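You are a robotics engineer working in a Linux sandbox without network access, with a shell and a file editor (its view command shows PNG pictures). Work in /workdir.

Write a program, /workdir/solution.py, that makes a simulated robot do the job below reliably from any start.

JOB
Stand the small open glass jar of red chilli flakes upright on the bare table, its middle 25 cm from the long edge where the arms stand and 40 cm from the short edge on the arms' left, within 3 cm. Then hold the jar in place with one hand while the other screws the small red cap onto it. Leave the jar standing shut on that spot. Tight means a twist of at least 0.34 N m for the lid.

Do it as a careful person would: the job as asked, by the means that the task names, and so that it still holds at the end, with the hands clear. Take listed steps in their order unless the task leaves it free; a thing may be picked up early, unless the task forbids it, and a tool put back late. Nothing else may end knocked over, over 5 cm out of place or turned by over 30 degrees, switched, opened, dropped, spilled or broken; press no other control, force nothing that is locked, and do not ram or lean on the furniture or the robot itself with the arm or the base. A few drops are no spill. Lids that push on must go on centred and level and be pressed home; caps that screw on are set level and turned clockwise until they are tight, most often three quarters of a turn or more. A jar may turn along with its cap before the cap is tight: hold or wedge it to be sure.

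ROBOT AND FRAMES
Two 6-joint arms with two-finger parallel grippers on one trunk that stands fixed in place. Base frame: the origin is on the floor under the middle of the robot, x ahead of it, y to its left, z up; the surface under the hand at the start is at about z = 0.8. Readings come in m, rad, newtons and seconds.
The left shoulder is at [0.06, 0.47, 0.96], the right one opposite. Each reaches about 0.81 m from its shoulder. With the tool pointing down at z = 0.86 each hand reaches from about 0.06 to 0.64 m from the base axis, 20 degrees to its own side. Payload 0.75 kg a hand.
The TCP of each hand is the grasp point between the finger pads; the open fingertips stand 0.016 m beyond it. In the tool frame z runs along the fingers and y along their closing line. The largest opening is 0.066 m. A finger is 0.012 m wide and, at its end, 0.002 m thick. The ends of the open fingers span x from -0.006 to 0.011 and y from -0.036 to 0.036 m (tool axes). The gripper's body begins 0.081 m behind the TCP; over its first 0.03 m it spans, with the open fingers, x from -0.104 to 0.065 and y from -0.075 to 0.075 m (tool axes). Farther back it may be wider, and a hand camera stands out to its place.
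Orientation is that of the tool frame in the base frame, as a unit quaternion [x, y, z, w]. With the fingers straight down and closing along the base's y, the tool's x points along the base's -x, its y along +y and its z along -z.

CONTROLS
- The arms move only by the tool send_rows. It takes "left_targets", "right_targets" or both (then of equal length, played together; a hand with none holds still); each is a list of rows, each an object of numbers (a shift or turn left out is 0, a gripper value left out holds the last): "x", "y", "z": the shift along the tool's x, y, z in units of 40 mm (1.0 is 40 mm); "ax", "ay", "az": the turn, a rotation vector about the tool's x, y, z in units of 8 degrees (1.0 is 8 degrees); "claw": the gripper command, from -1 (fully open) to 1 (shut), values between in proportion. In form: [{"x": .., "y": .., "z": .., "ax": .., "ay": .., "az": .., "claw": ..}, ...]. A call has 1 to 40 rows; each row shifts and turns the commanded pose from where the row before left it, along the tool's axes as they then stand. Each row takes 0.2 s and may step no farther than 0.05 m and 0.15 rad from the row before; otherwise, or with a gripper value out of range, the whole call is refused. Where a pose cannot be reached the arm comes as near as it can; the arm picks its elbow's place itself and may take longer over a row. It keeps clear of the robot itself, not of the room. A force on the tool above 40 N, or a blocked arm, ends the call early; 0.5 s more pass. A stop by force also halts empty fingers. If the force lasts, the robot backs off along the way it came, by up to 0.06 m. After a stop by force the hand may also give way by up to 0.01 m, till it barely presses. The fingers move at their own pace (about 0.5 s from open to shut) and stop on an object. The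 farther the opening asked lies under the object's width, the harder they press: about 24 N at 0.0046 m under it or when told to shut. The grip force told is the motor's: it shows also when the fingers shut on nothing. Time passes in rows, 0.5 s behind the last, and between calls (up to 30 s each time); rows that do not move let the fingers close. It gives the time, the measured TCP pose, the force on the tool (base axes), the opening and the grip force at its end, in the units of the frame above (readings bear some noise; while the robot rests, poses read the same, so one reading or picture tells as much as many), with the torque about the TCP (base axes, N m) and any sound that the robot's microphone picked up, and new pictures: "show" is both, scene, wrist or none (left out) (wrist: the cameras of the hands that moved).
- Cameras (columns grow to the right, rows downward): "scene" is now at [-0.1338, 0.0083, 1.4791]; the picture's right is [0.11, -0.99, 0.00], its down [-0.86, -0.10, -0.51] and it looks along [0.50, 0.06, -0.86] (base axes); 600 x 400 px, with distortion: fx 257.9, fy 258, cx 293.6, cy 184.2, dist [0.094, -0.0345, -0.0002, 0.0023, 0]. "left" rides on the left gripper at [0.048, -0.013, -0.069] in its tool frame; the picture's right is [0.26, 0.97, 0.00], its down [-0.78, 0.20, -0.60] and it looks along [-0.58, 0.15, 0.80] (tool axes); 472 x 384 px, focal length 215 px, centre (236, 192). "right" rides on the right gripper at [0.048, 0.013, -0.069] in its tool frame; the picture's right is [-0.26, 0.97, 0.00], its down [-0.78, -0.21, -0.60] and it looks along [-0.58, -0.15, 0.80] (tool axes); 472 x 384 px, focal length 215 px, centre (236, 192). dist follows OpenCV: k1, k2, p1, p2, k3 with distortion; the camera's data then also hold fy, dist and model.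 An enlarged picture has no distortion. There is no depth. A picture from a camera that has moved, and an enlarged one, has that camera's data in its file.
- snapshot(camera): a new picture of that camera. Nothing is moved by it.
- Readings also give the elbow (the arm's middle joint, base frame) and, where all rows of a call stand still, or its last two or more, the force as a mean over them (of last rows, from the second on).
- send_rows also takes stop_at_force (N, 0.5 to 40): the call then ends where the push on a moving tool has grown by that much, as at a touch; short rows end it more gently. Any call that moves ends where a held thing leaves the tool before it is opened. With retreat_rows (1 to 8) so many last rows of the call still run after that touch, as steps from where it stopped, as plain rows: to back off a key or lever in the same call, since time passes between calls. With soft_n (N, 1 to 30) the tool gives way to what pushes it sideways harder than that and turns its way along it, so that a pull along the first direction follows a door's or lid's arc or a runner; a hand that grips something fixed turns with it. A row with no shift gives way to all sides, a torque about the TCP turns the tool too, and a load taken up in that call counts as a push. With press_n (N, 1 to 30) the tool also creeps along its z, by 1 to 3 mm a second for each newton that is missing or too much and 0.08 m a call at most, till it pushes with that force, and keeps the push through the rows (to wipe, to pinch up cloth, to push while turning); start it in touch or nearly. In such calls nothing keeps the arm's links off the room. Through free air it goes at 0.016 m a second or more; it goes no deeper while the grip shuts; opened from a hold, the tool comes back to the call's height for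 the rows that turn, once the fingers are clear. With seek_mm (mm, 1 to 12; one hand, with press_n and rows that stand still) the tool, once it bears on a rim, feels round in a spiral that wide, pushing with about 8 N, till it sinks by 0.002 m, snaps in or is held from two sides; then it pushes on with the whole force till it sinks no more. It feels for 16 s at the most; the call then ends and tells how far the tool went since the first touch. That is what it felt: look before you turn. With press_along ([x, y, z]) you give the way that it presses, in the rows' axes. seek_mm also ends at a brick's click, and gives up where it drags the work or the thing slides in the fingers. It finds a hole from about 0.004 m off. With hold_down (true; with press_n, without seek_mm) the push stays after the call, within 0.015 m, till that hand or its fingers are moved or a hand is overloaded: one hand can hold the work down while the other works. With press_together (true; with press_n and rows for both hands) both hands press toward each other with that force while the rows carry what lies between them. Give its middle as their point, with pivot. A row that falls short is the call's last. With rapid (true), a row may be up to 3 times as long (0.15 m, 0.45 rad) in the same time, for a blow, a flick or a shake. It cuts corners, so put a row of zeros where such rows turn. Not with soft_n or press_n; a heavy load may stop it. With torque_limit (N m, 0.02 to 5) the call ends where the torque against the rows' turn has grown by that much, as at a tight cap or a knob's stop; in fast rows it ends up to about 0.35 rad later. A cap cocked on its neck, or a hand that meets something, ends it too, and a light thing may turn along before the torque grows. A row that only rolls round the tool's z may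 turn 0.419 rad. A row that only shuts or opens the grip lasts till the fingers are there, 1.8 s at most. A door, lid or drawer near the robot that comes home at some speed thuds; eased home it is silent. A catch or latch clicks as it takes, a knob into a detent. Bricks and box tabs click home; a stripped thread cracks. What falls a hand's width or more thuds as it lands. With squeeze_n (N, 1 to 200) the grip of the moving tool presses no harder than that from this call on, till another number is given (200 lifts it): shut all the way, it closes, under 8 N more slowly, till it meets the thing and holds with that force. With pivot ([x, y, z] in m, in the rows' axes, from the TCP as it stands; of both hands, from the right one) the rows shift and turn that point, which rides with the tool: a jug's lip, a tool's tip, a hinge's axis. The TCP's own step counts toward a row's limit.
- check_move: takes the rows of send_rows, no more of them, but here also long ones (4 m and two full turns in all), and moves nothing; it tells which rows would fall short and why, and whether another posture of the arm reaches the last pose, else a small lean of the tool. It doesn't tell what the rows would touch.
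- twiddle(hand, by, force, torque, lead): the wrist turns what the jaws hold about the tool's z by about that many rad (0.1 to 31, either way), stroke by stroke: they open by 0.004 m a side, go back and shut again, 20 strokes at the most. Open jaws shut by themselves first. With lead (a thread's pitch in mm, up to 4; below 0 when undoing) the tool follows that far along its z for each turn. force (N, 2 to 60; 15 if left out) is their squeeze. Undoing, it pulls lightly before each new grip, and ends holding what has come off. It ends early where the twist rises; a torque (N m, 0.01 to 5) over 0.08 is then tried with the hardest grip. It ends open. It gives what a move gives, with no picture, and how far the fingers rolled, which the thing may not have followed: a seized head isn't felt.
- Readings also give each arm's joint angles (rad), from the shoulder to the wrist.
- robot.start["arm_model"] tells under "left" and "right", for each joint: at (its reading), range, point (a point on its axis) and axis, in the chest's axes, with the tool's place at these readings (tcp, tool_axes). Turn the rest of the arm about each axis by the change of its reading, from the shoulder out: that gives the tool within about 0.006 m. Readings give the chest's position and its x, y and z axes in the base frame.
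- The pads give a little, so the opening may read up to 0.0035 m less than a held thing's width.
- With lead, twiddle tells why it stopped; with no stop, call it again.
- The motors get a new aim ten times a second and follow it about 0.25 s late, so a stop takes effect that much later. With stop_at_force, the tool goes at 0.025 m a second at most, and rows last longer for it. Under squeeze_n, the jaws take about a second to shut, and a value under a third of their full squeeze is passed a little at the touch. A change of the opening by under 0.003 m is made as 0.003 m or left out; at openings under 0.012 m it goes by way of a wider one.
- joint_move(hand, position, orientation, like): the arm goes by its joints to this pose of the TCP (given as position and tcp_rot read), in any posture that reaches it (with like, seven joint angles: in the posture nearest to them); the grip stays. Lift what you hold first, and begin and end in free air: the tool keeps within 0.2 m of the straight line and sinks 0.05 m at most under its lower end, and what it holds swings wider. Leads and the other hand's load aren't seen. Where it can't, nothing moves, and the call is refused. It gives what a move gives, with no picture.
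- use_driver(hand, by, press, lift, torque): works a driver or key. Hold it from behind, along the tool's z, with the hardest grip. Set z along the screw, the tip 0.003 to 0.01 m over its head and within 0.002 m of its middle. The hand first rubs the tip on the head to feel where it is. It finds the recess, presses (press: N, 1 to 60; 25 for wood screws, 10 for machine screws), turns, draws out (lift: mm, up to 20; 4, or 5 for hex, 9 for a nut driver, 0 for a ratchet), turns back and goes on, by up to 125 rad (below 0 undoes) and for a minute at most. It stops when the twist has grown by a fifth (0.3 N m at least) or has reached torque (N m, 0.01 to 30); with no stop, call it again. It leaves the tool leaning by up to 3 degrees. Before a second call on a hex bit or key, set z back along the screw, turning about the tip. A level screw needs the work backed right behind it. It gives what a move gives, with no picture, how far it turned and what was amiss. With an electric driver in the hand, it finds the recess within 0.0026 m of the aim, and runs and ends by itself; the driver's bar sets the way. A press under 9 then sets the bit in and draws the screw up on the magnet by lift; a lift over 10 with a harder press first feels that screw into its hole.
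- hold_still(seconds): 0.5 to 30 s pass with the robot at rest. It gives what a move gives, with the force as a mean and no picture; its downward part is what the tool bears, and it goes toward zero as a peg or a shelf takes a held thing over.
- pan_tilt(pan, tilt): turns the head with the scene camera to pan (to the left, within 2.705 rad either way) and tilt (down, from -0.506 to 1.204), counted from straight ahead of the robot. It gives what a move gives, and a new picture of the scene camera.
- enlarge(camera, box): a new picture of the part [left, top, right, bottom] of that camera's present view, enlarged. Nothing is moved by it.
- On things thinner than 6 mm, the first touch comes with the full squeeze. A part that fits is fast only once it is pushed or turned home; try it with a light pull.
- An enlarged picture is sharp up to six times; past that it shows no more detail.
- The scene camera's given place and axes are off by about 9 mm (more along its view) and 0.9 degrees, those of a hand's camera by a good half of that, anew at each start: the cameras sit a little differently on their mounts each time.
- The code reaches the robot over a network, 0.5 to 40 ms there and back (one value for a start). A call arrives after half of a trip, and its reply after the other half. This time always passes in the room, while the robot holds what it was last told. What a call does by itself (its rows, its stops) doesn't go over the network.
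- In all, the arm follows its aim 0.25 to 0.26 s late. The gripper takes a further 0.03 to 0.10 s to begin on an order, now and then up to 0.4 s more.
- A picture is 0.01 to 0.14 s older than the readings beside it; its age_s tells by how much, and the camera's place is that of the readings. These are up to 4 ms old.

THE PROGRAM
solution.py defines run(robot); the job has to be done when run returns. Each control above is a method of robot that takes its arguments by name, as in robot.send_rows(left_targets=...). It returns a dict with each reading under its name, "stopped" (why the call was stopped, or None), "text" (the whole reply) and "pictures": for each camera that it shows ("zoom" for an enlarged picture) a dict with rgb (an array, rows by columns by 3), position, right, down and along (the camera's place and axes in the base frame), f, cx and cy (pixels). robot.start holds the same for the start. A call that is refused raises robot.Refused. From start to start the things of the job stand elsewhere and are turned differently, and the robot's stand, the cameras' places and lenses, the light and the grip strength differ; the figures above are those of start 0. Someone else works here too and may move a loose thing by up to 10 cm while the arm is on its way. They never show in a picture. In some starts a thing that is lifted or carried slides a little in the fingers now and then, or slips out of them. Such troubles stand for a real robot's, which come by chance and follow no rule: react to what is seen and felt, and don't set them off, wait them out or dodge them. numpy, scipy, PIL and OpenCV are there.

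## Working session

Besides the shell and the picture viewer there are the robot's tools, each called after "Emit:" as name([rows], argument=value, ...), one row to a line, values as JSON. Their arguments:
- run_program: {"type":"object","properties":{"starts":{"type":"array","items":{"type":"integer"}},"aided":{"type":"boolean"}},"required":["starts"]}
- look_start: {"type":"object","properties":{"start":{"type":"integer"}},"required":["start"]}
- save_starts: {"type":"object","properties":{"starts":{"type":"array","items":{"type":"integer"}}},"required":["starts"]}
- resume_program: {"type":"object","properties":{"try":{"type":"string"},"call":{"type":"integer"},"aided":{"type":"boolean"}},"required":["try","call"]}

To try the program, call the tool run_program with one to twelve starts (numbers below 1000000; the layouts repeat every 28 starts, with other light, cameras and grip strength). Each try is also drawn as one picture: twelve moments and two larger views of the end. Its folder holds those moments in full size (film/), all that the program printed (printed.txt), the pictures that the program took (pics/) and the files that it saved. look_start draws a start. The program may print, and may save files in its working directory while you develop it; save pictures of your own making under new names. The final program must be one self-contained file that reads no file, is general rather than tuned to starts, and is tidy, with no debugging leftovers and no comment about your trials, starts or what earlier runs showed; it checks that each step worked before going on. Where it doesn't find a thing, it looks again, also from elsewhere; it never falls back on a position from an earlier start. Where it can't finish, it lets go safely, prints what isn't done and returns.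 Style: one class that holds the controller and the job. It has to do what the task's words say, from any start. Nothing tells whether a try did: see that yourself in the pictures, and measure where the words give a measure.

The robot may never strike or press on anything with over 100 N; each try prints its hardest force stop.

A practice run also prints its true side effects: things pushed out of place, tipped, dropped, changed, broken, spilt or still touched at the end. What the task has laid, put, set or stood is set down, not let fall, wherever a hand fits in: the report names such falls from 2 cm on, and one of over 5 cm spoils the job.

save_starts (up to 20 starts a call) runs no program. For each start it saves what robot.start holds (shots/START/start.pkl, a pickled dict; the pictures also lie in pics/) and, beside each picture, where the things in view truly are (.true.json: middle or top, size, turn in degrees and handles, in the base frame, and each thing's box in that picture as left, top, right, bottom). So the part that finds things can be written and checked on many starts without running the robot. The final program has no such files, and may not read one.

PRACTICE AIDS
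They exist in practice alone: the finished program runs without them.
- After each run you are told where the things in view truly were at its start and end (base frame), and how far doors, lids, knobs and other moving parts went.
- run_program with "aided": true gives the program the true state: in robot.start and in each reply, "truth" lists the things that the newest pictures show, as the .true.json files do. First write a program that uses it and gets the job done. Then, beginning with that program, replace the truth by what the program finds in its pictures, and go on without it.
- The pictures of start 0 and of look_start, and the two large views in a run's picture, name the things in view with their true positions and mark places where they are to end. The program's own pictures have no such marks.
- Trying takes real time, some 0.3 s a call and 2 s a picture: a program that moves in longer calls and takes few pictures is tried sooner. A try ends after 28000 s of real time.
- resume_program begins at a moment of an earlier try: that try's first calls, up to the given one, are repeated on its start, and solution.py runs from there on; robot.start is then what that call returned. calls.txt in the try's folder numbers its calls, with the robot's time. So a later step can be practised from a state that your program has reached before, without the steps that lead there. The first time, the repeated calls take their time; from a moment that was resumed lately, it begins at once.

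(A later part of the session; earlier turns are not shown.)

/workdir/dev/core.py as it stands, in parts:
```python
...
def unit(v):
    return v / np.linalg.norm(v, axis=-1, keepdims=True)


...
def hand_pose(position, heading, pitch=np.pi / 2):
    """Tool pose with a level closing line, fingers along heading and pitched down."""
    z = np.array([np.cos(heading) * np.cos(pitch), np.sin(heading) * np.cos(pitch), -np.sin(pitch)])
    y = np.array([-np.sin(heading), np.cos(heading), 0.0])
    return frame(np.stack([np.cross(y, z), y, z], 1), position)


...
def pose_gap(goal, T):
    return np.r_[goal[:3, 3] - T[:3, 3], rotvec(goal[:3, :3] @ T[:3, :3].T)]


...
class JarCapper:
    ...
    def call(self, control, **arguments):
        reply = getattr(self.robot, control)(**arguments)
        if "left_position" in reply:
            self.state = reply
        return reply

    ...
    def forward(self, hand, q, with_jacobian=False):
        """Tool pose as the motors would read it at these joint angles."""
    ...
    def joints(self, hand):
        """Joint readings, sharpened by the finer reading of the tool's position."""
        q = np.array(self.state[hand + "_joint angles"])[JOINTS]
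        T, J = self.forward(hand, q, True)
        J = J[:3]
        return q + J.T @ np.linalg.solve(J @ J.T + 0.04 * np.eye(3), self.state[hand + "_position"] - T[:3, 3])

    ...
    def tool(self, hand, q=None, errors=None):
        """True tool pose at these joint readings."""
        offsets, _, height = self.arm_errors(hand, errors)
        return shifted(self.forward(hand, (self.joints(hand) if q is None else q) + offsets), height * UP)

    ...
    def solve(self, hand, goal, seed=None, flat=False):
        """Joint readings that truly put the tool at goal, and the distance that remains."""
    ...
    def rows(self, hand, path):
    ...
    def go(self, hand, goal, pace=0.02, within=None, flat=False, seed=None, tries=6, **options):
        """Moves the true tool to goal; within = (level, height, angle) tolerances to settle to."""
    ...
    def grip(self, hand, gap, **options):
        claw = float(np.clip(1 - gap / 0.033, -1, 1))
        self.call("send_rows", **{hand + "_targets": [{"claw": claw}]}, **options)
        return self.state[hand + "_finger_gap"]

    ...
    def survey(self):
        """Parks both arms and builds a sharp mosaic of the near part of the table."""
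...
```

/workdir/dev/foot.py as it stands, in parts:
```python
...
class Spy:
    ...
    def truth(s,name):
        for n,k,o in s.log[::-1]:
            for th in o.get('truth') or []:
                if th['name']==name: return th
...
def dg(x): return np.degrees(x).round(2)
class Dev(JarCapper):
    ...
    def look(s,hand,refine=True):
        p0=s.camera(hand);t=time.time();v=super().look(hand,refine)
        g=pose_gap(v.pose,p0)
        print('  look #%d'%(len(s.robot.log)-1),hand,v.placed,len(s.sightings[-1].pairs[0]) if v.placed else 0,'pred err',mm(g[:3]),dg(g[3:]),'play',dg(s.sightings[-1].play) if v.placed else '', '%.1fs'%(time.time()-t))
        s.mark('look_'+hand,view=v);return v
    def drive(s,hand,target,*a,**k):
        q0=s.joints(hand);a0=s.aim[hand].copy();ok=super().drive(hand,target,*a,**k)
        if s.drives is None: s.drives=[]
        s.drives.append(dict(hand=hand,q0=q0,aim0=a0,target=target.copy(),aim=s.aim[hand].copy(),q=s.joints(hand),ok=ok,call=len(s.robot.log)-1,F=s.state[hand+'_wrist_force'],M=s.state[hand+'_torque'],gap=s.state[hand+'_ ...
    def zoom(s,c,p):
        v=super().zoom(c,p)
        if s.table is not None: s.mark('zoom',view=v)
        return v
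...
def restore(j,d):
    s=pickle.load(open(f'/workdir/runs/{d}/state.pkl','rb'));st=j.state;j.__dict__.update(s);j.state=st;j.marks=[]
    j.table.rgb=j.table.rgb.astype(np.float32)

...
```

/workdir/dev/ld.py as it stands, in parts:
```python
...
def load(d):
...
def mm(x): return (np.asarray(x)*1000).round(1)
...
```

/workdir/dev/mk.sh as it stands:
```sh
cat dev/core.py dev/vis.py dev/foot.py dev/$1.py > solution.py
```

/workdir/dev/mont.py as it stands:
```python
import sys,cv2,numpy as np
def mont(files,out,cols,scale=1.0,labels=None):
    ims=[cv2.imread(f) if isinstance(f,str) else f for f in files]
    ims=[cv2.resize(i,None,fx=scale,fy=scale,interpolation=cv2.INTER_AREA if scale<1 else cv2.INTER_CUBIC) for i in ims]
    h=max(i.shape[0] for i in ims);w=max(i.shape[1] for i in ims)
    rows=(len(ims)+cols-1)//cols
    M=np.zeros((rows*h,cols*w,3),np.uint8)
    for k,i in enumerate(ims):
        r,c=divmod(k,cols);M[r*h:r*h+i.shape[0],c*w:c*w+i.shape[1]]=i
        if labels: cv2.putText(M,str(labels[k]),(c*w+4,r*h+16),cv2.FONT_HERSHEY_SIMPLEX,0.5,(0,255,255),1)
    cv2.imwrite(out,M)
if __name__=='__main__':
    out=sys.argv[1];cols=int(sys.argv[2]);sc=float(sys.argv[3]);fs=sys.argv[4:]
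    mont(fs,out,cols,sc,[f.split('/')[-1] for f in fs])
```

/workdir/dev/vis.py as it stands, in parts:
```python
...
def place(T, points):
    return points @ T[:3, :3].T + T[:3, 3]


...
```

```bash
cd /workdir; cat > dev/t.py <<'EOF'
from ld import *
import json,types
HULL=np.vstack([np.stack(np.meshgrid(*[np.linspace(a,b,5) for a,b in box]),-1).reshape(-1,3)*1e-3 for box in (
 ((-6,11),(-38,38),(-15,16)),((-25,30),(-45,45),(-75,-50)),((-20,20),(-75,75),(-100,-75)),((40,62),(-25,25),(-92,-70)),((-40,28),(-30,30),(-240,-100)),((-116,-65),(-21,21),(-136,-95)))])
def clear(T,c,r,top):
    P=place(T,HULL);return np.maximum(np.linalg.norm(P[:,:2]-c[:2],axis=1)-r,P[:,2]-top).min()
st=pickle.load(open('/workdir/shots/0/start.pkl','rb'))
j=JarCapper(types.SimpleNamespace(start=st))
print(j.model['right']['range'],j.model['right']['point'])
S=np.array([0.06,-0.47,0])
seed=np.array([1.0,0.5,1.0,0,1.0,0])
for p in (60,55,50,45):
    print(p,[(r,j.solve('right',hand_pose(S+[r*0.6,r*0.8,0.858],np.arctan2(.8,.6),np.radians(p)),seed,True)[0][[2,4]].round(2).tolist()) for r in (0.36,0.45,0.64,0.66,0.68,0.70,0.72)])
for p in (30,15):
    print(p,[(r,j.solve('right',hand_pose(S+[r*0.6,r*0.8,0.858],np.arctan2(.8,.6),np.radians(p)),seed,True)[0][[2,4]].round(2).tolist()) for r in (0.64,0.68,0.72,0.75)])
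print('left',[(r,j.solve('left',hand_pose([0.06+r*0.8,0.47-r*0.6,0.92],0.2),seed)[0][[2,4]].round(2).tolist()) for r in (0.52,0.54,0.56,0.58,0.595)])
for s in range(28):
    th={}
    for c in('scene','left','right'):
        th.update({t['name']:t for t in json.load(open(f'/workdir/shots/{s}/pics/000_{c}.true.json'))['things']})
    if 'lid' not in th or 'cereal bowl' not in th: print(s,th.keys());continue
    lid=np.array(th['lid']['centre']);b=np.array(th['cereal bowl']['centre']);g=lid+[0.11,0.06,0]
    d=(g-S)[:2];R=np.linalg.norm(d);hd=np.arctan2(d[1],d[0]);o=[]
    for r in (0.66,0.68,R):
        P=np.r_[S[:2]+d/R*min(r,R),0.853];o.append(clear(hand_pose(P,hd,np.radians(15)),b,0.075,0.868))
    L=[min(clear(hand_pose([*lid[:2],0.8185],h),b,0.075,0.868),clear(hand_pose([*lid[:2],0.8185],h),b,0.022,0.908)) for h in (-0.8,-0.3,0.2,0.7,1.2,1.7)]
    print(s,g[:2],b[:2],'R %.3f'%R,'side',mm(o),'left',mm(L))
for p in (60,55,50,45):
    print(p,[mm(clear(hand_pose([0,0,0.808+h],0,np.radians(p)),np.zeros(3),0,0)) for h in (0.055,)], end=' ')
    for h in (0.055,0.06):
        P=place(hand_pose([0,0,0.808+h],0,np.radians(p)),HULL);print(mm(np.hypot(np.linalg.norm(P[:,:2],axis=1)-0.074,P[:,2]-0.868).min()),end=' ')
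    print()
EOF
cd dev; python3 t.py
```

```text
[[-3.0543  3.0543]
 [-1.8151  1.2217]
 [ 0.      0.    ]
 [ 0.0349  3.1067]
 [-3.0543  3.0543]
 [-1.8326  2.1991]
 [-3.0543  3.0543]] [[ 0.06   -0.47   -0.048 ]
 [ 0.06   -0.47    0.    ]
 [ 0.06   -0.47    0.    ]
 [ 0.102  -0.4365  0.3011]
 [ 0.258  -0.3123  0.317 ]
 [ 0.336  -0.2502  0.325 ]
 [ 0.3352 -0.2509  0.2202]]
60 [(0.36, [2.41, 0.19]), (0.45, [2.08, 0.3]), (0.64, [1.1, 0.72]), (0.66, [0.94, 0.8]), (0.68, [0.73, 0.9]), (0.7, [0.36, 1.1]), (0.72, [0.36, 1.23])]
55 [(0.36, [2.48, 0.05]), (0.45, [2.14, 0.16]), (0.64, [1.21, 0.56]), (0.66, [1.07, 0.63]), (0.68, [0.9, 0.72]), (0.7, [0.67, 0.83]), (0.72, [0.36, 1.05])]
50 [(0.36, [2.53, -0.1]), (0.45, [2.2, 0.01]), (0.64, [1.31, 0.41]), (0.66, [1.18, 0.47]), (0.68, [1.03, 0.55]), (0.7, [0.85, 0.63]), (0.72, [0.59, 0.76])]
45 [(0.36, [2.59, -0.26]), (0.45, [2.26, -0.13]), (0.64, [1.39, 0.26]), (0.66, [1.27, 0.32]), (0.68, [1.13, 0.38]), (0.7, [0.98, 0.46]), (0.72, [0.78, 0.56])]
30 [(0.64, [1.58, -0.18]), (0.68, [1.35, -0.06]), (0.72, [1.08, 0.07]), (0.75, [0.81, 0.21])]
15 [(0.64, [1.66, -0.59]), (0.68, [1.46, -0.48]), (0.72, [1.21, -0.35]), (0.75, [0.98, -0.23])]
left [(0.52, [1.11, 1.41]), (0.54, [0.95, 1.48]), (0.56, [0.76, 1.57]), (0.58, [0.43, 1.72]), (0.595, [0.36, 1.84])]
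0 [0.46 0.13] [ 0.39 -0.19] R 0.721 side [20.1 20.1 36. ] left [ 89.2 112.5 112.8 114.9 122.1 126.1]
1 [0.46 0.13] [ 0.39  -0.162] R 0.721 side [11.  11.  20.1] left [61.6 85.3 85.4 86.9 94.7 98.2]
2 [0.46 0.13] [ 0.39  -0.223] R 0.721 side [37.3 44.6 67.5] left [121.8 144.7 145.1 147.9 154.5 158.7]
3 [0.51 0.08] [ 0.388 -0.16 ] R 0.711 side [ 2.  2. 11.] left [41.8 27.8 27.8 43.6 38.9 40.4]
4 [0.51 0.13] [ 0.44  -0.261] R 0.750 side [ 75.8  80.5 113.3] left [159.6 182.1 182.4 185.8 192.  196.4]
5 [0.46 0.13] [ 0.39  -0.174] R 0.721 side [11.  17.3 21.1] left [ 73.4  96.9  97.1  98.9 106.4 110.2]
6 [0.51 0.13] [ 0.44  -0.253] R 0.750 side [ 70.1  74.1 105.6] left [151.6 174.2 174.6 177.8 184.1 188.5]
7 [0.51 0.13] [ 0.316 -0.11 ] R 0.750 side [ 2.   2.  20.1] left [46.7 47.  54.6 56.9 61.2 58.4]
8 [0.46 0.08] [ 0.42 -0.16] R 0.680 side [ 8. 11. 11.] left [45.5 50.8 41.  40.8 57.6 52.3]
9 [0.46 0.08] [ 0.39  -0.268] R 0.680 side [59.1 69.6 69.6] left [116.9 139.8 140.2 142.9 149.6 153.8]
10 [0.51 0.13] [ 0.44  -0.236] R 0.750 side [58.7 61.1 89.4] left [134.7 157.5 157.9 160.9 167.3 171.6]
11 [0.46 0.13] [ 0.264 -0.11 ] R 0.721 side [ 2.  11.  20.1] left [47.4 47.7 55.8 57.7 62.  59.5]
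12 [0.46 0.08] [ 0.39  -0.312] R 0.680 side [ 99.7 111.8 111.9] left [160.6 183.1 183.4 186.8 193.  197.4]
13 [0.46 0.08] [ 0.39  -0.239] R 0.680 side [33.7 42.5 42.5] left [ 88.2 111.5 111.8 113.9 121.1 125.1]
14 [0.46 0.13] [ 0.39 -0.29] R 0.721 side [ 94.4 105.7 132.9] left [188.4 210.7 211.  214.8 220.8 225.2]
15 [0.46 0.13] [ 0.39  -0.061] R 0.721 side [-36.  -18.5  -7.1] left [20.  10.8 16.4  9.4 12.2 20.5]
16 [0.46 0.08] [ 0.39  -0.126] R 0.680 side [-7.1  2.   2. ] left [32.6 25.  25.5 23.3 20.5 20.5]
17 [0.46 0.08] [ 0.336 -0.16 ] R 0.680 side [ 2. 11. 11.] left [41.3 28.  27.9 44.4 39.1 40.3]
18 [0.46 0.08] [ 0.39 -0.2 ] R 0.680 side [13.8 20.1 20.1] left [49.8 73.8 73.6 74.9 83.1 86.3]
19 [0.46 0.08] [ 0.433 -0.16 ] R 0.680 side [15.6 14.4 14.4] left [45.5 52.5 45.6 45.6 60.7 56.7]
20 [0.46 0.13] [ 0.39  -0.219] R 0.721 side [34.3 41.2 63.7] left [117.9 140.8 141.2 143.9 150.6 154.8]
21 [0.51 0.13] [ 0.44  -0.066] R 0.750 side [-38.2 -31.3  -6.2] left [24.  15.5 21.2 14.  17.2 20.5]
22 [0.46 0.13] [ 0.39  -0.277] R 0.721 side [ 82.8  93.5 120.1] left [175.5 197.9 198.2 201.8 207.9 212.3]
23 [0.46 0.08] [ 0.39  -0.294] R 0.680 side [82.9 94.4 94.5] left [142.7 165.3 165.7 168.9 175.2 179.5]
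24 [0.46 0.08] [ 0.455 -0.16 ] R 0.680 side [22.5 32.2 32.2] left [45.5 50.7 56.  56.3 65.7 66.5]
25 [0.46 0.13] [ 0.39  -0.258] R 0.721 side [ 66.1  75.9 101.5] left [156.6 179.1 179.5 182.8 189.1 193.4]
26 [0.51 0.13] [ 0.44  -0.291] R 0.750 side [ 98.9 105.6 142.4] left [189.4 211.7 212.  215.8 221.8 226.2]
27 [0.46 0.08] [ 0.39  -0.119] R 0.680 side [-7.1 -3.8 -3.7] left [26.5 18.4 24.2 16.8 20.2 20.5]
60 [np.float64(843.6)] 24.1 28.9 
55 [np.float64(843.6)] 19.2 24.1 
50 [np.float64(843.7)] 14.3 19.2 
45 [np.float64(843.9)] 9.3 14.2 
```

```bash
cd /workdir; cat > dev/t.py <<'EOF'
from ld import *
import json,types
HULL=np.vstack([np.stack(np.meshgrid(*[np.linspace(a,b,n) for (a,b),n in zip(box,(5,9,15))]),-1).reshape(-1,3)*1e-3 for box in (
 ((-6,11),(-38,38),(-15,16)),((-25,30),(-45,45),(-75,-50)),((-20,20),(-75,75),(-100,-78)),((40,62),(-25,25),(-92,-70)),((-40,25),(-30,30),(-240,-100)),((-116,-65),(-21,21),(-136,-95)))])
def clear(T,c,r,top):
    P=place(T,HULL);return np.maximum(np.linalg.norm(P[:,:2]-c[:2],axis=1)-r,P[:,2]-top).min()
st=pickle.load(open('/workdir/shots/0/start.pkl','rb'))
j=JarCapper(types.SimpleNamespace(start=st))
S=np.array([0.06,-0.47,0])
for s in (15,21,16,27,3,7,11,17,8,19):
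    th={}
    for c in('scene','left','right'):
        th.update({t['name']:t for t in json.load(open(f'/workdir/shots/{s}/pics/000_{c}.true.json'))['things']})
    lid=np.array(th['lid']['centre']);b=np.array(th['cereal bowl']['centre']);g=lid+[0.11,0.06,0]
    L=np.array([0.06,0.47])-g[:2];g[:2]+=unit(L)*np.clip(np.linalg.norm(L)-0.535,0,0.02)
    d=(g-S)[:2];R=np.linalg.norm(d);hd=np.arctan2(d[1],d[0])
    print(s,g[:2],'R %.3f hd %.2f'%(R,hd))
    for z,p in ((0.853,15),(0.858,15),(0.858,18)):
        print('    ',z,p,mm([clear(hand_pose([*g[:2],z],hd+dh,np.radians(p)),b,0.075,0.868) for dh in (0.4,0.2,0,-0.2,-0.4,-0.6,-0.8)]))
    if s in(15,21):
        for dh in (-0.2,-0.4,-0.6,-0.8):
            q=j.solve('right',hand_pose([*g[:2],0.856],hd+dh,np.radians(15)),np.array([1,0.5,1.2,-0.5,-0.5,0.5]));print(dh,q[0].round(2),round(q[1],4))
            q=j.solve('right',hand_pose([*g[:2],0.856],hd+dh,np.radians(15)),np.array([1,0.5,1.2,-1.5,0.5,1.5]));print(dh,q[0].round(2),round(q[1],4))
EOF
cd dev; python3 t.py; ls ../runs/012_start0 ../runs/012_start0/film ../runs/014_start0/film
```

```text
15 [0.46 0.13] R 0.721 hd 0.98
     0.853 15 [-5.5 -3.8 -5.5 -2.9  2.   8.5 25.1]
     0.858 15 [-0.5 -0.5 -0.5  1.6  2.   8.5 25.1]
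     0.858 18 [ 3.9  6.4  3.3  6.4  2.4  8.7 25.1]
-0.2 [ 1.05  0.99  1.17  0.71 -0.41 -0.6 ] 0.0
-0.2 [ 1.05  0.99  1.17 -2.43  0.41  2.54] 0.0
-0.4 [ 1.12  1.05  1.05  1.2  -0.56 -0.99] 0.0
-0.4 [ 1.12  1.05  1.05 -1.94  0.56  2.16] 0.0
-0.6 [ 1.17  1.15  0.84  1.52 -0.76 -1.24] 0.0
-0.6 [ 1.17  1.15  0.84 -1.62  0.76  1.9 ] 0.0
-0.8 [ 1.21  1.19  0.5   1.73 -0.99 -1.45] 0.0903
-0.8 [ 1.21  1.19  0.5  -1.41  0.99  1.69] 0.0905
21 [0.494  0.1421] R 0.750 hd 0.95
     0.853 15 [-1.9 -2.9 -0.3  9.7 16.  28.6 47.3]
     0.858 15 [ 2.1  2.1  2.1 10.4 16.  28.6 47.3]
     0.858 18 [ 8.5  6.4  8.6 14.8 16.3 28.7 47.3]
-0.2 [ 1.02  1.1   0.93  0.94 -0.32 -0.85] 0.0
-0.2 [ 1.02  1.1   0.93 -2.2   0.32  2.3 ] 0.0
-0.4 [ 1.08  1.17  0.78  1.42 -0.52 -1.25] 0.0
-0.4 [ 1.08  1.17  0.78 -1.72  0.52  1.89] 0.0
-0.6 [ 1.14  1.19  0.52  1.69 -0.75 -1.48] 0.0871
-0.6 [ 1.14  1.19  0.52 -1.45  0.75  1.66] 0.0873
-0.8 [ 1.17  1.19  0.36  1.79 -0.98 -1.56] 0.1434
-0.8 [ 1.17  1.19  0.36 -1.36  0.98  1.58] 0.1435
16 [0.4457 0.094 ] R 0.683 hd 0.97
     0.853 15 [ 0.4 -0.3  2.3 14.  27.4 38.8 57.3]
     0.858 15 [ 4.7  4.7  4.7 14.9 27.4 38.8 57.3]
     0.858 18 [10.8  9.5 11.8 18.8 27.7 38.9 57.3]
27 [0.4457 0.094 ] R 0.683 hd 0.97
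     0.853 15 [-0.3 -0.3 -0.3  9.3 20.4 31.8 50.4]
     0.858 15 [ 3.1  2.1  4.1 10.8 20.4 31.8 50.4]
     0.858 18 [ 9.5  9.5  9.5 15.7 20.8 32.  50.4]
3 [0.4949 0.0931] R 0.711 hd 0.91
     0.853 15 [10.  10.  10.6 20.4 63.  79.  92.7]
     0.858 15 [15.  15.  15.  22.8 63.  79.  92.7]
     0.858 18 [21.8 21.8 21.8 28.5 63.  79.3 92.8]
7 [0.494  0.1421] R 0.750 hd 0.95
     0.853 15 [ 25.8  17.8  17.8  17.8  26.6  70.6 110.1]
     0.858 15 [ 28.   22.8  22.8  22.8  28.   70.6 110.1]
     0.858 18 [ 37.2  31.1  31.1  31.1  37.3  70.9 110.4]
11 [0.46 0.13] R 0.721 hd 0.98
     0.853 15 [47.5 20.4 17.8 17.8 20.4 48.9 95.4]
     0.858 15 [47.5 23.3 22.8 22.8 24.  48.9 95.4]
     0.858 18 [48.2 32.6 31.1 31.1 33.2 49.6 95.4]
17 [0.4457 0.094 ] R 0.683 hd 0.97
     0.853 15 [10.1 11.7 10.  15.2 49.4 78.1 89.2]
     0.858 15 [15.  15.  15.  19.2 49.4 78.1 89.2]
     0.858 18 [21.8 22.7 21.8 26.2 49.4 78.3 89.4]
8 [0.4457 0.094 ] R 0.683 hd 0.97
     0.853 15 [ 7.4  7.4 17.8 54.3 62.2 78.  95.9]
     0.858 15 [ 9.9 11.1 20.2 54.3 62.2 78.  95.9]
     0.858 18 [18.8 18.8 24.9 54.7 62.4 78.1 95.9]
19 [0.4457 0.094 ] R 0.683 hd 0.97
     0.853 15 [ 6.1  7.4 27.9 54.5 64.7 82.1 98.7]
     0.858 15 [ 9.9 12.4 27.9 54.5 64.7 82.1 98.7]
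     0.858 18 [16.9 18.8 29.6 54.8 64.8 82.1 98.5]
../runs/012_start0:
calls.txt
film
film.png
log.pkl
out.txt
pics
printed.txt
solution.py
state.pkl

../runs/012_start0/film:
00_0s.png
01_4s.png
02_22s.png
03_33s.png
04_48s.png
05_60s.png
06_67s.png
07_79s.png
08_91s.png
09_103s.png
10_116s.png
11_123s.png

../runs/014_start0/film:
00_122s.png
01_128s.png
02_136s.png
03_145s.png
04_153s.png
05_162s.png
06_171s.png
07_181s.png
08_193s.png
09_203s.png
10_215s.png
11_219s.png
```

View /workdir/runs/014_start0/film.png

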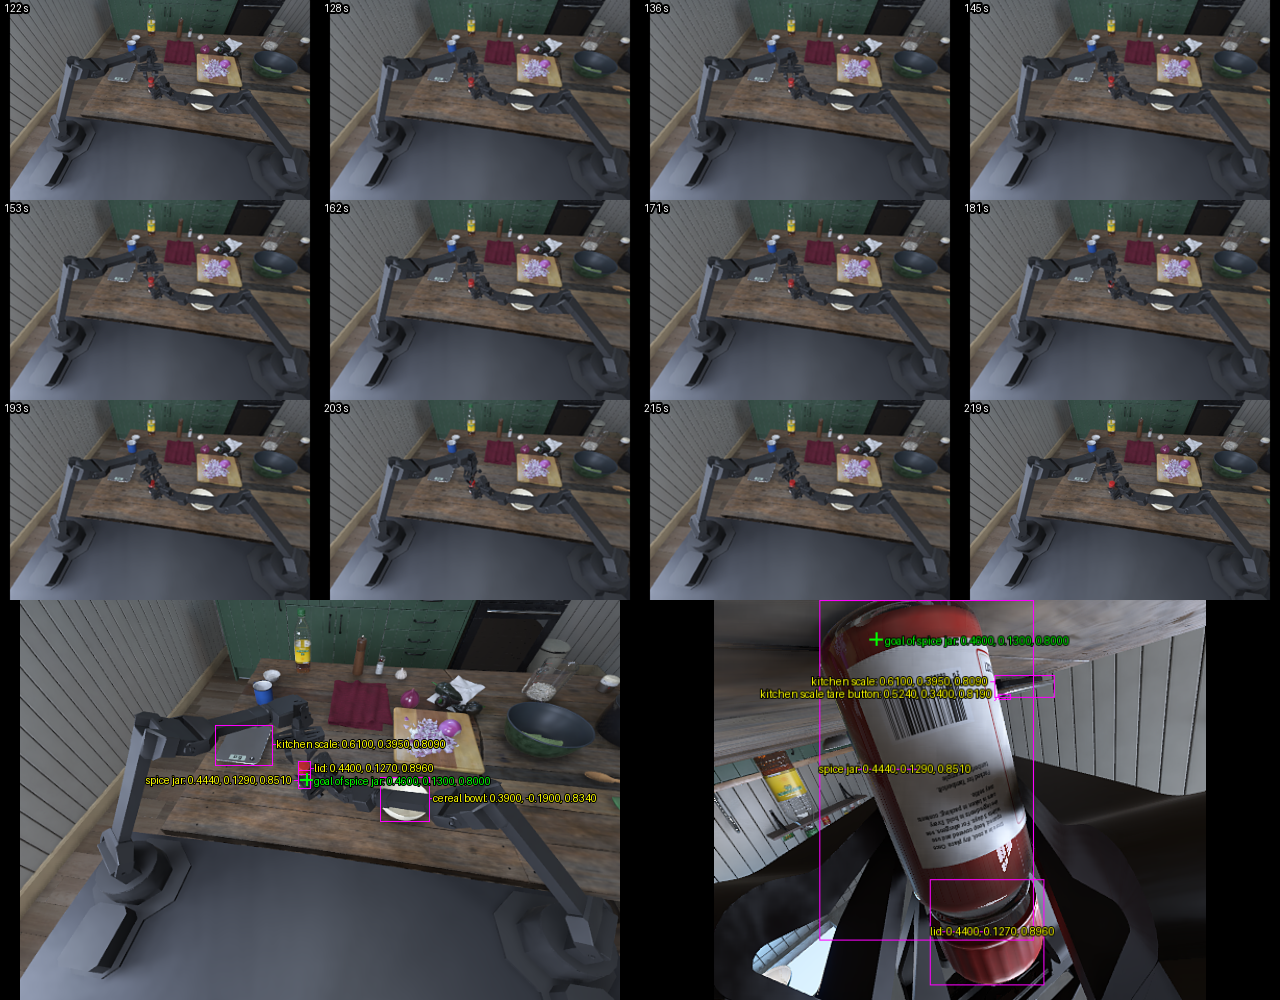

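```bash
cd /workdir; cat > dev/s10.py <<'EOF'
def script(j,spy):
    C=lambda n:np.array(spy.truth(n)['centre'])
    lid=C('lid');goal=lid+[0.11,0.06,-0.009]
    j.survey()
    for p,hd in (([0.33,0.30,0.98],0.6),([0.45,0.15,0.95],-1.9),([0.35,0.1,0.95],0.9),(lid+[0,0,0.06],-0.8)):
        j.go('left',hand_pose(p,hd),0.035);j.look('left')
    j.go('left',hand_pose([0.35,0.25,1.0],-0.4),0.035)
    j.go('left',hand_pose([0.33,0.44,1.1],0),0.035)
    for p,hd,pit in (([0.33,-0.25,1.02],1.9,90),([0.36,-0.05,1.0],0.2,90),([0.45,0.05,1.0],0.9,55)):
        j.go('right',hand_pose(p,hd,np.radians(pit)),0.035);j.look('right')
    print('errors',dg(j.errors[7:13]),dg(j.errors[19:25]))
    hd=np.arctan2(goal[1]+0.47,goal[0]-0.06)
    j.go('right',hand_pose(goal+[0,0,0.15],hd,np.radians(30)),flat=True)
    j.grip('right',0.043);j.grip('left',0.047)
    for z,pit in ((0.853,15),(0.862,15),(0.862,19),(0.862,23),(0.853,23),(0.853,28)):
        j.go('right',hand_pose([*goal[:2],z],hd,np.radians(pit)),flat=True,within=(0.002,0.002,0.01))
        j.go('left',hand_pose([goal[0]-0.1,goal[1]+0.1,0.95],hd))
        print('RIGHT',z,pit,'read gap',mm(pose_gap(j.forward('left',j.joints('left')),j.tool('left'))[:3]),mm(pose_gap(j.forward('right',j.joints('right')),j.tool('right'))[:3]))
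        for dh in (-1.0,-0.75,-0.4,0,0.4,0.75,1.0):
            path=[j.solve('left',hand_pose([*goal[:2],zz],hd+dh))[0] for zz in np.arange(0.95,0.879,-0.005)]
            r=j.call('check_move',left_targets=j.rows('left',path))
EOF
sh dev/mk.sh s10
```

```text
(no output)
```

Emit:
run_program(starts=[2,14,22], aided=true)

```text
start 2: the program ran to its end; ended at 75 s after 92 calls; force stops 0; side effects: none; picture: runs/017_start2/film.png
truly, at the start (base frame, m): spice jar middle [0.39, -0.223, 0.858], turned -90.0 degrees; plank table top [0.77, -0.39, 0.8], turned -90.0 degrees; lid middle [0.35, 0.07, 0.809], turned -90.0 degrees; cereal bowl middle [0.39, -0.223, 0.834], turned -90.0 degrees
truly, at the end (base frame, m): spice jar middle [0.39, -0.223, 0.858], turned -90.0 degrees; lid middle [0.35, 0.07, 0.809], turned -90.0 degrees; kitchen scale tare button middle [0.524, 0.34, 0.819], slid to -0.0 (shut 0.0, open 0.002); kitchen scale middle [0.61, 0.395, 0.809], turned -90.0 degrees; cereal bowl middle [0.39, -0.223, 0.834], turned -90.0 degrees; onion piece middle [0.658, -0.259, 0.82], turned 47.0 degrees; onion piece middle [0.681, -0.256, 0.82], turned -149.0 degrees
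truly, parts that move: kitchen scale tare button slides from 0 (shut) to 2 (open) mm: -0 at the start, -0 to -0 on the way, -0 at the end

start 14: the program ran to its end; ended at 70 s after 91 calls; force stops 0; side effects: none; picture: runs/017_start14/film.png
truly, at the start (base frame, m): spice jar middle [0.39, -0.29, 0.858], turned -90.0 degrees; plank table top [0.77, -0.39, 0.8], turned -90.0 degrees; lid middle [0.35, 0.07, 0.809], turned -90.0 degrees; cereal bowl middle [0.39, -0.29, 0.834], turned -90.0 degrees; onion piece middle [0.64, -0.282, 0.82], turned 49.0 degrees; onion piece middle [0.646, -0.308, 0.822], turned -90.0 degrees; onion piece middle [0.658, -0.259, 0.82], turned 47.0 degrees
truly, at the end (base frame, m): spice jar middle [0.39, -0.29, 0.858], turned -90.0 degrees; lid middle [0.35, 0.07, 0.809], turned -90.0 degrees; kitchen scale tare button middle [0.524, 0.34, 0.819], slid to -0.0 (shut 0.0, open 0.002); kitchen scale middle [0.61, 0.395, 0.809], turned -90.0 degrees; cereal bowl middle [0.39, -0.29, 0.834], turned -90.0 degrees; onion piece middle [0.658, -0.259, 0.82], turned 47.0 degrees; onion piece middle [0.681, -0.256, 0.82], turned -149.0 degrees
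truly, parts that move: kitchen scale tare button slides from 0 (shut) to 2 (open) mm: -0 at the start, -0 to -0 on the way, -0 at the end

start 22: the program ran to its end; ended at 72 s after 88 calls; force stops 0; side effects: none; picture: runs/017_start22/film.png
truly, at the start (base frame, m): spice jar middle [0.39, -0.277, 0.858], turned -90.0 degrees; plank table top [0.77, -0.39, 0.8], turned -90.0 degrees; lid middle [0.35, 0.07, 0.809], turned -90.0 degrees; cereal bowl middle [0.39, -0.277, 0.834], turned -90.0 degrees
truly, at the end (base frame, m): spice jar middle [0.39, -0.277, 0.858], turned -90.0 degrees; lid middle [0.35, 0.07, 0.809], turned -90.0 degrees; kitchen scale tare button middle [0.524, 0.34, 0.819], slid to -0.0 (shut 0.0, open 0.002); kitchen scale middle [0.61, 0.395, 0.809], turned -90.0 degrees; cereal bowl middle [0.39, -0.277, 0.834], turned -90.0 degrees; onion piece middle [0.658, -0.259, 0.82], turned 47.0 degrees; onion piece middle [0.681, -0.256, 0.82], turned -149.0 degrees
truly, parts that move: kitchen scale tare button slides from 0 (shut) to 2 (open) mm: -0 at the start, -0 to -0 on the way, -0 at the end
```

```bash
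cd /workdir; for s in 2 14 22; do grep -v "^    go\|look #" runs/017_start$s/out.txt | cut -c1-260; done | head -150
```

```text
errors [-0.44 -0.3  -0.22  1.97 -2.26 -0.82] [-0.16  0.26 -0.39 -0.27 -1.52 -4.9 ]
RIGHT 0.853 15 read gap [-4.7  8.5 -2. ] [-2.8 -1.1 -4. ]
   #32 check_move every row is in reach
   #33 check_move every row is in reach
   #34 check_move every row is in reach
   #35 check_move every row is in reach
   #36 check_move every row is in reach
   #37 check_move every row is in reach
   #38 check_move every row is in reach
RIGHT 0.862 15 read gap [-4.7  8.5 -2. ] [-2.9 -1.  -4. ]
   #46 check_move every row is in reach
   #47 check_move every row is in reach
   #48 check_move every row is in reach
   #49 check_move every row is in reach
   #50 check_move every row is in reach
   #51 check_move every row is in reach
   #52 check_move every row is in reach
RIGHT 0.862 19 read gap [-4.7  8.5 -2. ] [-3.1 -1.3 -3.9]
   #55 check_move every row is in reach
   #56 check_move every row is in reach
   #57 check_move every row is in reach
   #58 check_move every row is in reach
   #59 check_move every row is in reach
   #60 check_move every row is in reach
   #61 check_move every row is in reach
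RIGHT 0.862 23 read gap [-4.7  8.5 -1.9] [-3.3 -1.7 -3.7]
   #64 check_move every row is in reach
   #65 check_move every row is in reach
   #66 check_move every row is in reach
   #67 check_move every row is in reach
   #68 check_move every row is in reach
   #69 check_move every row is in reach
   #70 check_move every row is in reach
RIGHT 0.853 23 read gap [-4.7  8.5 -1.9] [-3.4 -1.6 -3.7]
   #76 check_move every row is in reach
   #77 check_move every row is in reach
   #78 check_move every row is in reach
   #79 check_move every row is in reach
   #80 check_move every row is in reach
   #81 check_move every row is in reach
   #82 check_move every row is in reach
RIGHT 0.853 28 read gap [-4.7  8.5 -1.9] [-3.6 -1.9 -3.5]
   #86 check_move left hand would fall short: row 13, 14, 15 (row 13: the arm would meet the other arm; short by 0.004 m and 0.0 rad; no clear posture reaches the last pose from here; it does with the tool turned by [-0.262, 0.0, 0.0] rad about the base axes)
   #87 check_move every row is in reach
   #88 check_move every row is in reach
   #89 check_move left hand would fall short: row 13 (row 13: the arm would meet the other arm; short by 0.004 m and 0.0 rad; no clear posture reaches the last pose from here; it does with the tool turned by [-0.14, -0.209, -0.017] rad about the base axes)
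   #90 check_move left hand would fall short: row 13, 14, 15 (row 13: the arm would meet the other arm; short by 0.005 m and 0.0 rad; no clear posture reaches the last pose from here; it does with the tool turned by [-0.209, -0.14, 0.0] rad about the base axes
   #91 check_move left hand would fall short: row 15 (row 15: the arm would meet the other arm; short by 0.004 m and 0.0 rad; no clear posture reaches the last pose from here; it does with the tool turned by [-0.157, -0.209, -0.017] rad about the base axes)
   #92 check_move left hand would fall short: row 14, 15 (row 14: the arm would meet the other arm; short by 0.005 m and 0.0 rad; no clear posture reaches the last pose from here; it does with the tool turned by [-0.244, -0.105, 0.0] rad about the base axes)
errors [-0.15 -0.22  0.72  1.93 -1.19 -3.24] [ 0.83 -0.03 -0.61 -3.9   2.47 -0.25]
RIGHT 0.853 15 read gap [3.1 4.5 5.4] [12.2 -8.7  6.6]
   #37 check_move every row is in reach
   #38 check_move every row is in reach
   #39 check_move every row is in reach
   #40 check_move every row is in reach
   #41 check_move every row is in reach
   #42 check_move every row is in reach
   #43 check_move every row is in reach
RIGHT 0.862 15 read gap [3.1 4.5 5.4] [12.2 -8.5  6.7]
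   #49 check_move every row is in reach
   #50 check_move every row is in reach
   #51 check_move every row is in reach
   #52 check_move every row is in reach
   #53 check_move every row is in reach
   #54 check_move every row is in reach
   #55 check_move every row is in reach
RIGHT 0.862 19 read gap [3.1 4.5 5.4] [11.4 -7.5  6.4]
   #58 check_move every row is in reach
   #59 check_move every row is in reach
   #60 check_move every row is in reach
   #61 check_move every row is in reach
   #62 check_move every row is in reach
   #63 check_move every row is in reach
   #64 check_move every row is in reach
RIGHT 0.862 23 read gap [3.1 4.5 5.4] [10.3 -5.9  6.1]
   #67 check_move every row is in reach
   #68 check_move every row is in reach
   #69 check_move every row is in reach
   #70 check_move every row is in reach
   #71 check_move every row is in reach
   #72 check_move every row is in reach
   #73 check_move every row is in reach
RIGHT 0.853 23 read gap [3.  4.5 5.4] [10.5 -6.1  6.2]
   #76 check_move every row is in reach
   #77 check_move every row is in reach
   #78 check_move every row is in reach
   #79 check_move every row is in reach
   #80 check_move every row is in reach
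   #81 check_move every row is in reach
   #82 check_move every row is in reach
RIGHT 0.853 28 read gap [3.  4.5 5.4] [ 9.3 -4.7  5.8]
   #85 check_move every row is in reach
   #86 check_move every row is in reach
   #87 check_move every row is in reach
   #88 check_move every row is in reach
   #89 check_move every row is in reach
   #90 check_move every row is in reach
   #91 check_move every row is in reach
errors [-2.15 -0.06 -0.33  5.12  1.21  2.52] [-0.03 -0.72  1.02  1.73 -2.69 -1.27]
RIGHT 0.853 15 read gap [ 3.8 -0.2  1. ] [-1.9  1.2 -7.9]
   #37 check_move every row is in reach
   #38 check_move every row is in reach
   #39 check_move every row is in reach
   #40 check_move every row is in reach
   #41 check_move every row is in reach
   #42 check_move every row is in reach
   #43 check_move every row is in reach
RIGHT 0.862 15 read gap [ 3.8 -0.2  1. ] [-1.8  1.3 -7.8]
   #46 check_move every row is in reach
   #47 check_move every row is in reach
   #48 check_move every row is in reach
   #49 check_move every row is in reach
   #50 check_move every row is in reach
   #51 check_move every row is in reach
   #52 check_move every row is in reach
RIGHT 0.862 19 read gap [ 3.8 -0.2  1. ] [-1.6  0.5 -7.6]
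   #55 check_move every row is in reach
   #56 check_move every row is in reach
   #57 check_move every row is in reach
   #58 check_move every row is in reach
   #59 check_move every row is in reach
   #60 check_move every row is in reach
   #61 check_move every row is in reach
RIGHT 0.862 23 read gap [ 3.9 -0.1  1.1] [-1.6 -0.2 -7.3]
   #64 check_move left hand would fall short: row 12, 13, 14, 15 (row 12: the arm would meet the other arm; short by 0.003 m and 0.0 rad; no clear posture reaches the last pose from here; it does with the tool turned by [-0.262, 0.035, -0.017] rad about the ba
   #65 check_move left hand would fall short: row 12, 13, 14, 15 (row 12: the arm would meet the other arm; short by 0.003 m and 0.0 rad; no clear posture reaches the last pose from here; it does with the tool turned by [-0.262, -0.035, -0.017] rad about the b
   #66 check_move left hand would fall short: row 12, 13, 14, 15 (row 12: the arm would meet the other arm; short by 0.004 m and 0.0 rad; no clear posture reaches the last pose from here; it does with the tool turned by [-0.227, -0.122, -0.017] rad about the b
   #67 check_move left hand would fall short: row 12, 13, 14, 15 (row 12: the arm would meet the other arm; short by 0.004 m and 0.0 rad; no clear posture reaches the last pose from here; it does with the tool turned by [-0.175, -0.192, -0.017] rad about the b
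   #68 check_move left hand would fall short: row 12, 13, 14, 15 (row 12: the arm would meet the other arm; short by 0.004 m and 0.0 rad; no clear posture reaches the last pose from here; it does with the tool turned by [-0.07, -0.244, -0.017] rad about the ba
   #69 check_move left hand would fall short: row 12, 13, 14, 15 (row 12: the arm would meet the other arm; short by 0.004 m and 0.0 rad; no clear posture reaches the last pose from here; it does with the tool turned by [-0.262, -0.017, -0.017] rad about the b
   #70 check_move left hand would fall short: row 12, 13, 14, 15 (row 12: the arm would meet the other arm; short by 0.004 m and 0.0 rad; no clear posture reaches the last pose from here; it does with the tool turned by [-0.244, -0.07, -0.017] rad about the ba
RIGHT 0.853 23 read gap [ 3.9 -0.1  1.1] [-1.5 -0.3 -7.4]
   #73 check_move every row is in reach
   #74 check_move every row is in reach
   #75 check_move every row is in reach
   #76 check_move every row is in reach
   #77 check_move every row is in reach
   #78 check_move every row is in reach
   #79 check_move every row is in reach
RIGHT 0.853 28 read gap [ 3.8 -0.2  1. ] [-0.9 -1.6 -7. ]
   #82 check_move left hand would fall short: row 10, 11, 12, 13, 14, 15 (row 10: the arm would meet the other arm; short by 0.005 m and 0.0 rad; no clear posture reaches the last pose from here; it does with the tool turned by [-0.262, 0.035, -0.017] rad abou
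   #83 check_move left hand would fall short: row 10, 11, 12, 13, 14, 15 (row 10: the arm would meet the other arm; short by 0.005 m and 0.0 rad; no clear posture reaches the last pose from here; it does with the tool turned by [-0.262, -0.035, -0.017] rad abo
   #84 check_move left hand would fall short: row 10, 11, 12, 13, 14, 15 (row 10: the arm would meet the other arm; short by 0.006 m and 0.0 rad; no clear posture reaches the last pose from here; it does with the tool turned by [-0.227, -0.122, -0.017] rad abo
   #85 check_move left hand would fall short: row 10, 11, 12, 13, 14, 15 (row 10: the arm would meet the other arm; short by 0.006 m and 0.0 rad; no clear posture reaches the last pose from here; it does with the tool turned by [-0.175, -0.192, -0.017] rad abo
   #86 check_move left hand would fall short: row 10, 11, 12, 13, 14, 15 (row 10: the arm would meet the other arm; short by 0.005 m and 0.0 rad; no clear posture reaches the last pose from here; it does with the tool turned by [-0.227, -0.122, -0.017] rad abo
   #87 check_move left hand would fall short: row 10, 11, 12, 13, 14, 15 (row 10: the arm would meet the other arm; short by 0.005 m and 0.0 rad; no clear posture reaches the last pose from here; it does with the tool turned by [-0.262, -0.017, -0.017] rad abo
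   #88 check_move left hand would fall short: row 10, 11, 12, 13, 14, 15 (row 10: the arm would meet the other arm; short by 0.005 m and 0.0 rad; no clear posture reaches the last pose from here; it does with the tool turned by [-0.244, -0.07, -0.017] rad abou
```

```bash
cd /workdir; cat runs/017_start22/calls.txt | sed -n 28,40p | cut -c1-150; cat > dev/s11.py <<'EOF'
def script(j,spy):
    restore(j,'017_start22');goal=np.array([0.46,0.13,0.8])
    hd=np.arctan2(goal[1]+0.47,goal[0]-0.06)
    for z,pit in ((0.858,18),(0.858,22),(0.858,26)):
        j.go('right',hand_pose([*goal[:2],z],hd,np.radians(pit)),flat=True,within=(0.002,0.002,0.01))
        j.go('left',hand_pose([goal[0],goal[1],0.94],hd-0.8),0.01)
        j.go('left',hand_pose([goal[0],goal[1],0.905],hd-0.8),0.005,within=(0.002,0.002,0.01))
        st(j,'RIGHT %s %s'%(z,pit))
        for k in range(8):
            q=j.joints('left');q[5]+=0.2;j.drive('left',q);st(j,' roll')
            if k==3: j.zoom(goal+[0,0,0.15],3)
        j.go('left',hand_pose([goal[0]-0.03,goal[1]+0.03,0.94],hd+0.8),0.01)
EOF
sh dev/mk.sh s11; tail -3 runs/017_start22/calls.txt | cut -c1-150
```

```text
28 51.2 s send_rows
29 52.2 s send_rows
30 53.6 s joint_move
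31 54.3 s send_rows
32 55.3 s send_rows
33 56.0 s send_rows
34 56.8 s send_rows
35 57.5 s send_rows
36 60.9 s send_rows
37 60.9 s check_move
38 61.0 s check_move
39 61.1 s check_move
40 61.2 s check_move
86 71.8 s check_move
87 71.8 s check_move
88 71.9 s check_move
```

Emit:
resume_program(try="017_start22", call=88, aided=true)

```text
start 22: the program ran to its end; ended at 127 s after 45 calls; force stops 0; side effects: none; picture: runs/018_start22/film.png
truly, at the start (base frame, m): spice jar middle [0.39, -0.277, 0.858], turned -90.0 degrees; plank table top [0.77, -0.39, 0.8], turned -90.0 degrees; lid middle [0.35, 0.07, 0.809], turned -90.0 degrees; cereal bowl middle [0.39, -0.277, 0.834], turned -90.0 degrees
truly, at the end (base frame, m): spice jar middle [0.39, -0.277, 0.858], turned -90.0 degrees; lid middle [0.35, 0.07, 0.809], turned -90.0 degrees; kitchen scale tare button middle [0.524, 0.34, 0.819], slid to -0.0 (shut 0.0, open 0.002); kitchen scale middle [0.61, 0.395, 0.809], turned -90.0 degrees; cereal bowl middle [0.39, -0.277, 0.834], turned -90.0 degrees; onion piece middle [0.676, -0.228, 0.819], turned 100.0 degrees; onion piece middle [0.71, -0.212, 0.82], turned -90.0 degrees; onion piece middle [0.629, -0.286, 0.82], turned -145.0 degrees; onion piece middle [0.64, -0.282, 0.82], turned 49.0 degrees
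truly, parts that move: kitchen scale tare button slides from 0 (shut) to 2 (open) mm: -0 at the start, -0 to -0 on the way, -0 at the end
```

```bash
cd /workdir; grep -v "^    go\|look #\|spice jar\|^ *$\|lid \[" runs/018_start22/out.txt | cut -c1-220; ls runs/018_start22/pics; python3 dev/mont.py dev/m.png 3 0.9 runs/018_start22/pics/*zoom*.png
```

```text
RIGHT 0.858 18 t 78.7 L [460.5 128.8 903.8] roll 0.841 gap 0.0471 F [4.2, -3.4, 5.9] M [0.36, 0.26, 0.03] R [458.5 130.2 855.6] [1.2, -0.2, 4.8] [-0.33, 0.14, 0.03]
 roll t 79.7 L [459.8 128.9 901.4] roll 1.037 gap 0.0471 F [-3.6, 4.0, 3.0] M [0.01, 0.05, -0.09] R [458.4 130.  855.3] [0.1, -0.7, 4.5] [-0.16, 0.09, 0.1]
 roll t 80.6 L [460.9 131.3 901.3] roll 1.223 gap 0.0471 F [-3.3, 6.2, 3.1] M [-0.36, 0.04, -0.24] R [461.2 127.9 853.9] [0.4, -1.4, 4.2] [0.23, 0.07, 0.26]
 roll t 81.6 L [462.8 132.2 900.3] roll 1.429 gap 0.0471 F [8.6, -4.3, 7.8] M [-0.03, 0.42, -0.14] R [462.5 126.7 851.8] [0.8, -1.4, 2.8] [0.31, 0.07, 0.1]
 roll t 82.5 L [461.3 131.9 899.5] roll 1.634 gap 0.0471 F [-10.7, 12.5, -0.4] M [-0.5, -0.21, -0.11] R [461.4 127.1 850.8] [0.1, -2.2, 3.5] [0.09, 0.24, 0.0]
 roll t 83.5 L [459.9 129.8 899.5] roll 1.836 gap 0.0471 F [-11.1, 10.8, -0.6] M [-0.2, -0.37, -0.05] R [458.3 129.  850.7] [-0.3, -1.7, 3.0] [-0.12, 0.24, -0.09]
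 roll t 84.5 L [459.4 128.8 899.2] roll 2.037 gap 0.0471 F [-6.4, 6.0, 0.8] M [-0.04, -0.17, -0.06] R [458.1 129.1 850.4] [-0.3, -0.9, 3.4] [-0.14, 0.24, -0.02]
 roll t 85.4 L [459.1 129.2 899.3] roll 2.239 gap 0.0471 F [-13.7, 11.8, -1.5] M [-0.25, -0.37, -0.1] R [458.1 129.1 850.3] [-0.7, -1.0, 2.6] [-0.13, 0.28, -0.12]
 roll t 86.6 L [459.2 128.9 898.8] roll 2.443 gap 0.0471 F [-10.3, 9.4, -0.9] M [-0.31, -0.26, -0.06] R [457.9 129.1 850.1] [-1.1, -2.3, 3.0] [-0.14, 0.2, -0.05]
RIGHT 0.858 22 t 95.7 L [459.5 129.1 903.6] roll 0.838 gap 0.0471 F [4.5, -3.7, 6.8] M [0.24, 0.42, 0.03] R [461.3 130.6 864.2] [2.8, 1.7, -7.7] [0.28, -0.26, 0.05]
 roll t 96.8 L [458.9 130.5 900.5] roll 1.037 gap 0.0471 F [-3.1, 3.2, 3.3] M [-0.2, -0.06, -0.07] R [461.7 130.4 864.8] [3.1, 1.3, -7.5] [0.26, -0.18, 0.08]
 roll t 97.7 L [458.8 131.7 899.9] roll 1.237 gap 0.0471 F [-14.0, 12.9, -2.1] M [-0.29, -0.37, -0.06] R [463.  129.7 866. ] [2.6, 2.7, -7.8] [0.33, -0.14, -0.01]
 roll t 98.7 L [459.1 131.3 899.8] roll 1.436 gap 0.0471 F [-5.0, 5.7, 2.1] M [0.08, -0.05, -0.06] R [463.  129.8 866.5] [3.0, 2.2, -7.2] [0.3, -0.08, 0.02]
 roll t 99.6 L [459.5 131.7 899.7] roll 1.63 gap 0.0473 F [-7.5, 7.7, 1.3] M [-0.18, -0.27, -0.17] R [463.  129.9 866.8] [2.6, 3.6, -7.4] [0.47, -0.27, 0.02]
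 roll t 100.6 L [462.1 135.1 899.7] roll 1.826 gap 0.0473 F [-4.2, 7.7, 3.2] M [-0.22, -0.11, -0.2] R [464.  128.8 866.3] [3.0, 3.4, -7.8] [0.48, -0.3, 0.07]
 roll t 101.7 L [464.2 138.2 899.5] roll 2.025 gap 0.0471 F [-4.7, 11.3, 2.6] M [-0.23, -0.19, -0.27] R [466.  127.4 866. ] [3.4, 2.4, -7.1] [0.54, -0.32, 0.15]
 roll t 102.6 L [465.8 140.6 899.5] roll 2.218 gap 0.0468 F [3.8, 4.9, 4.7] M [0.04, 0.02, -0.27] R [467.8 125.9 865.4] [3.1, 1.1, -6.2] [0.55, -0.33, 0.19]
 roll t 103.5 L [466.5 142.  899.2] roll 2.419 gap 0.0468 F [3.0, 5.9, 5.7] M [-0.19, 0.05, -0.26] R [470.1 123.7 864.4] [2.1, -0.2, -6.4] [0.37, -0.24, 0.21]
RIGHT 0.858 26 t 117.0 L [463.  133.7 904.7] roll 0.846 gap 0.0471 F [24.8, -15.0, 2.0] M [-0.1, 0.49, -0.04] R [455.3 128.1 833.4] [-1.8, -0.7, -4.0] [0.12, -0.38, -0.01]
 roll t 118.0 L [464.4 136.7 906.1] roll 1.03 gap 0.0471 F [9.5, 1.5, -2.4] M [-0.86, -0.1, -0.33] R [460.8 124.6 833.7] [-1.2, -3.0, -4.5] [0.79, -0.39, 0.27]
 roll t 119.0 L [464.  136.9 906.6] roll 1.22 gap 0.0471 F [20.5, -8.6, 2.8] M [-0.55, 0.0, -0.36] R [466.6 120.7 833.8] [1.0, -2.8, -5.6] [0.86, 0.03, 0.35]
 roll t 120.0 L [463.5 137.1 907.7] roll 1.41 gap 0.0471 F [10.4, 0.4, 0.7] M [-1.16, -0.34, -0.52] R [472.6 116.7 834. ] [1.2, -4.6, -5.8] [1.22, 0.18, 0.42]
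 roll t 121.0 L [462.2 136.1 908.6] roll 1.59 gap 0.0471 F [3.9, 5.9, -1.8] M [-1.32, -0.52, -0.62] R [478.2 112.8 834.1] [2.7, -5.0, -3.7] [1.42, 0.64, 0.62]
 roll t 122.0 L [459.8 134.  908.7] roll 1.763 gap 0.0471 F [14.1, -6.5, 5.8] M [-0.61, -0.21, -0.68] R [482.4 109.6 834. ] [2.6, -5.4, -4.0] [1.52, 0.88, 0.68]
 roll t 122.9 L [456.8 131.2 909.1] roll 1.936 gap 0.0471 F [10.0, -4.7, 3.7] M [-1.07, -0.84, -0.86] R [486.9 106.4 834.2] [5.0, -5.4, -5.0] [1.6, 1.24, 0.84]
 roll t 124.0 L [455.6 128.  911.6] roll 2.149 gap 0.0471 F [5.6, -4.4, 1.0] M [0.38, 0.26, -0.03] R [459.5 125.9 834.4] [-0.9, -1.5, -3.3] [-0.19, 0.29, -0.08]
 roll t 125.0 L [456.6 128.5 911.4] roll 2.34 gap 0.0471 F [0.7, -0.1, -1.3] M [-0.18, -0.26, -0.2] R [462.  124.3 835.2] [0.0, -0.8, -3.8] [-0.05, 0.27, 0.12]
110_zoom.json
110_zoom.png
127_zoom.json
127_zoom.png
148_zoom.json
148_zoom.png
```

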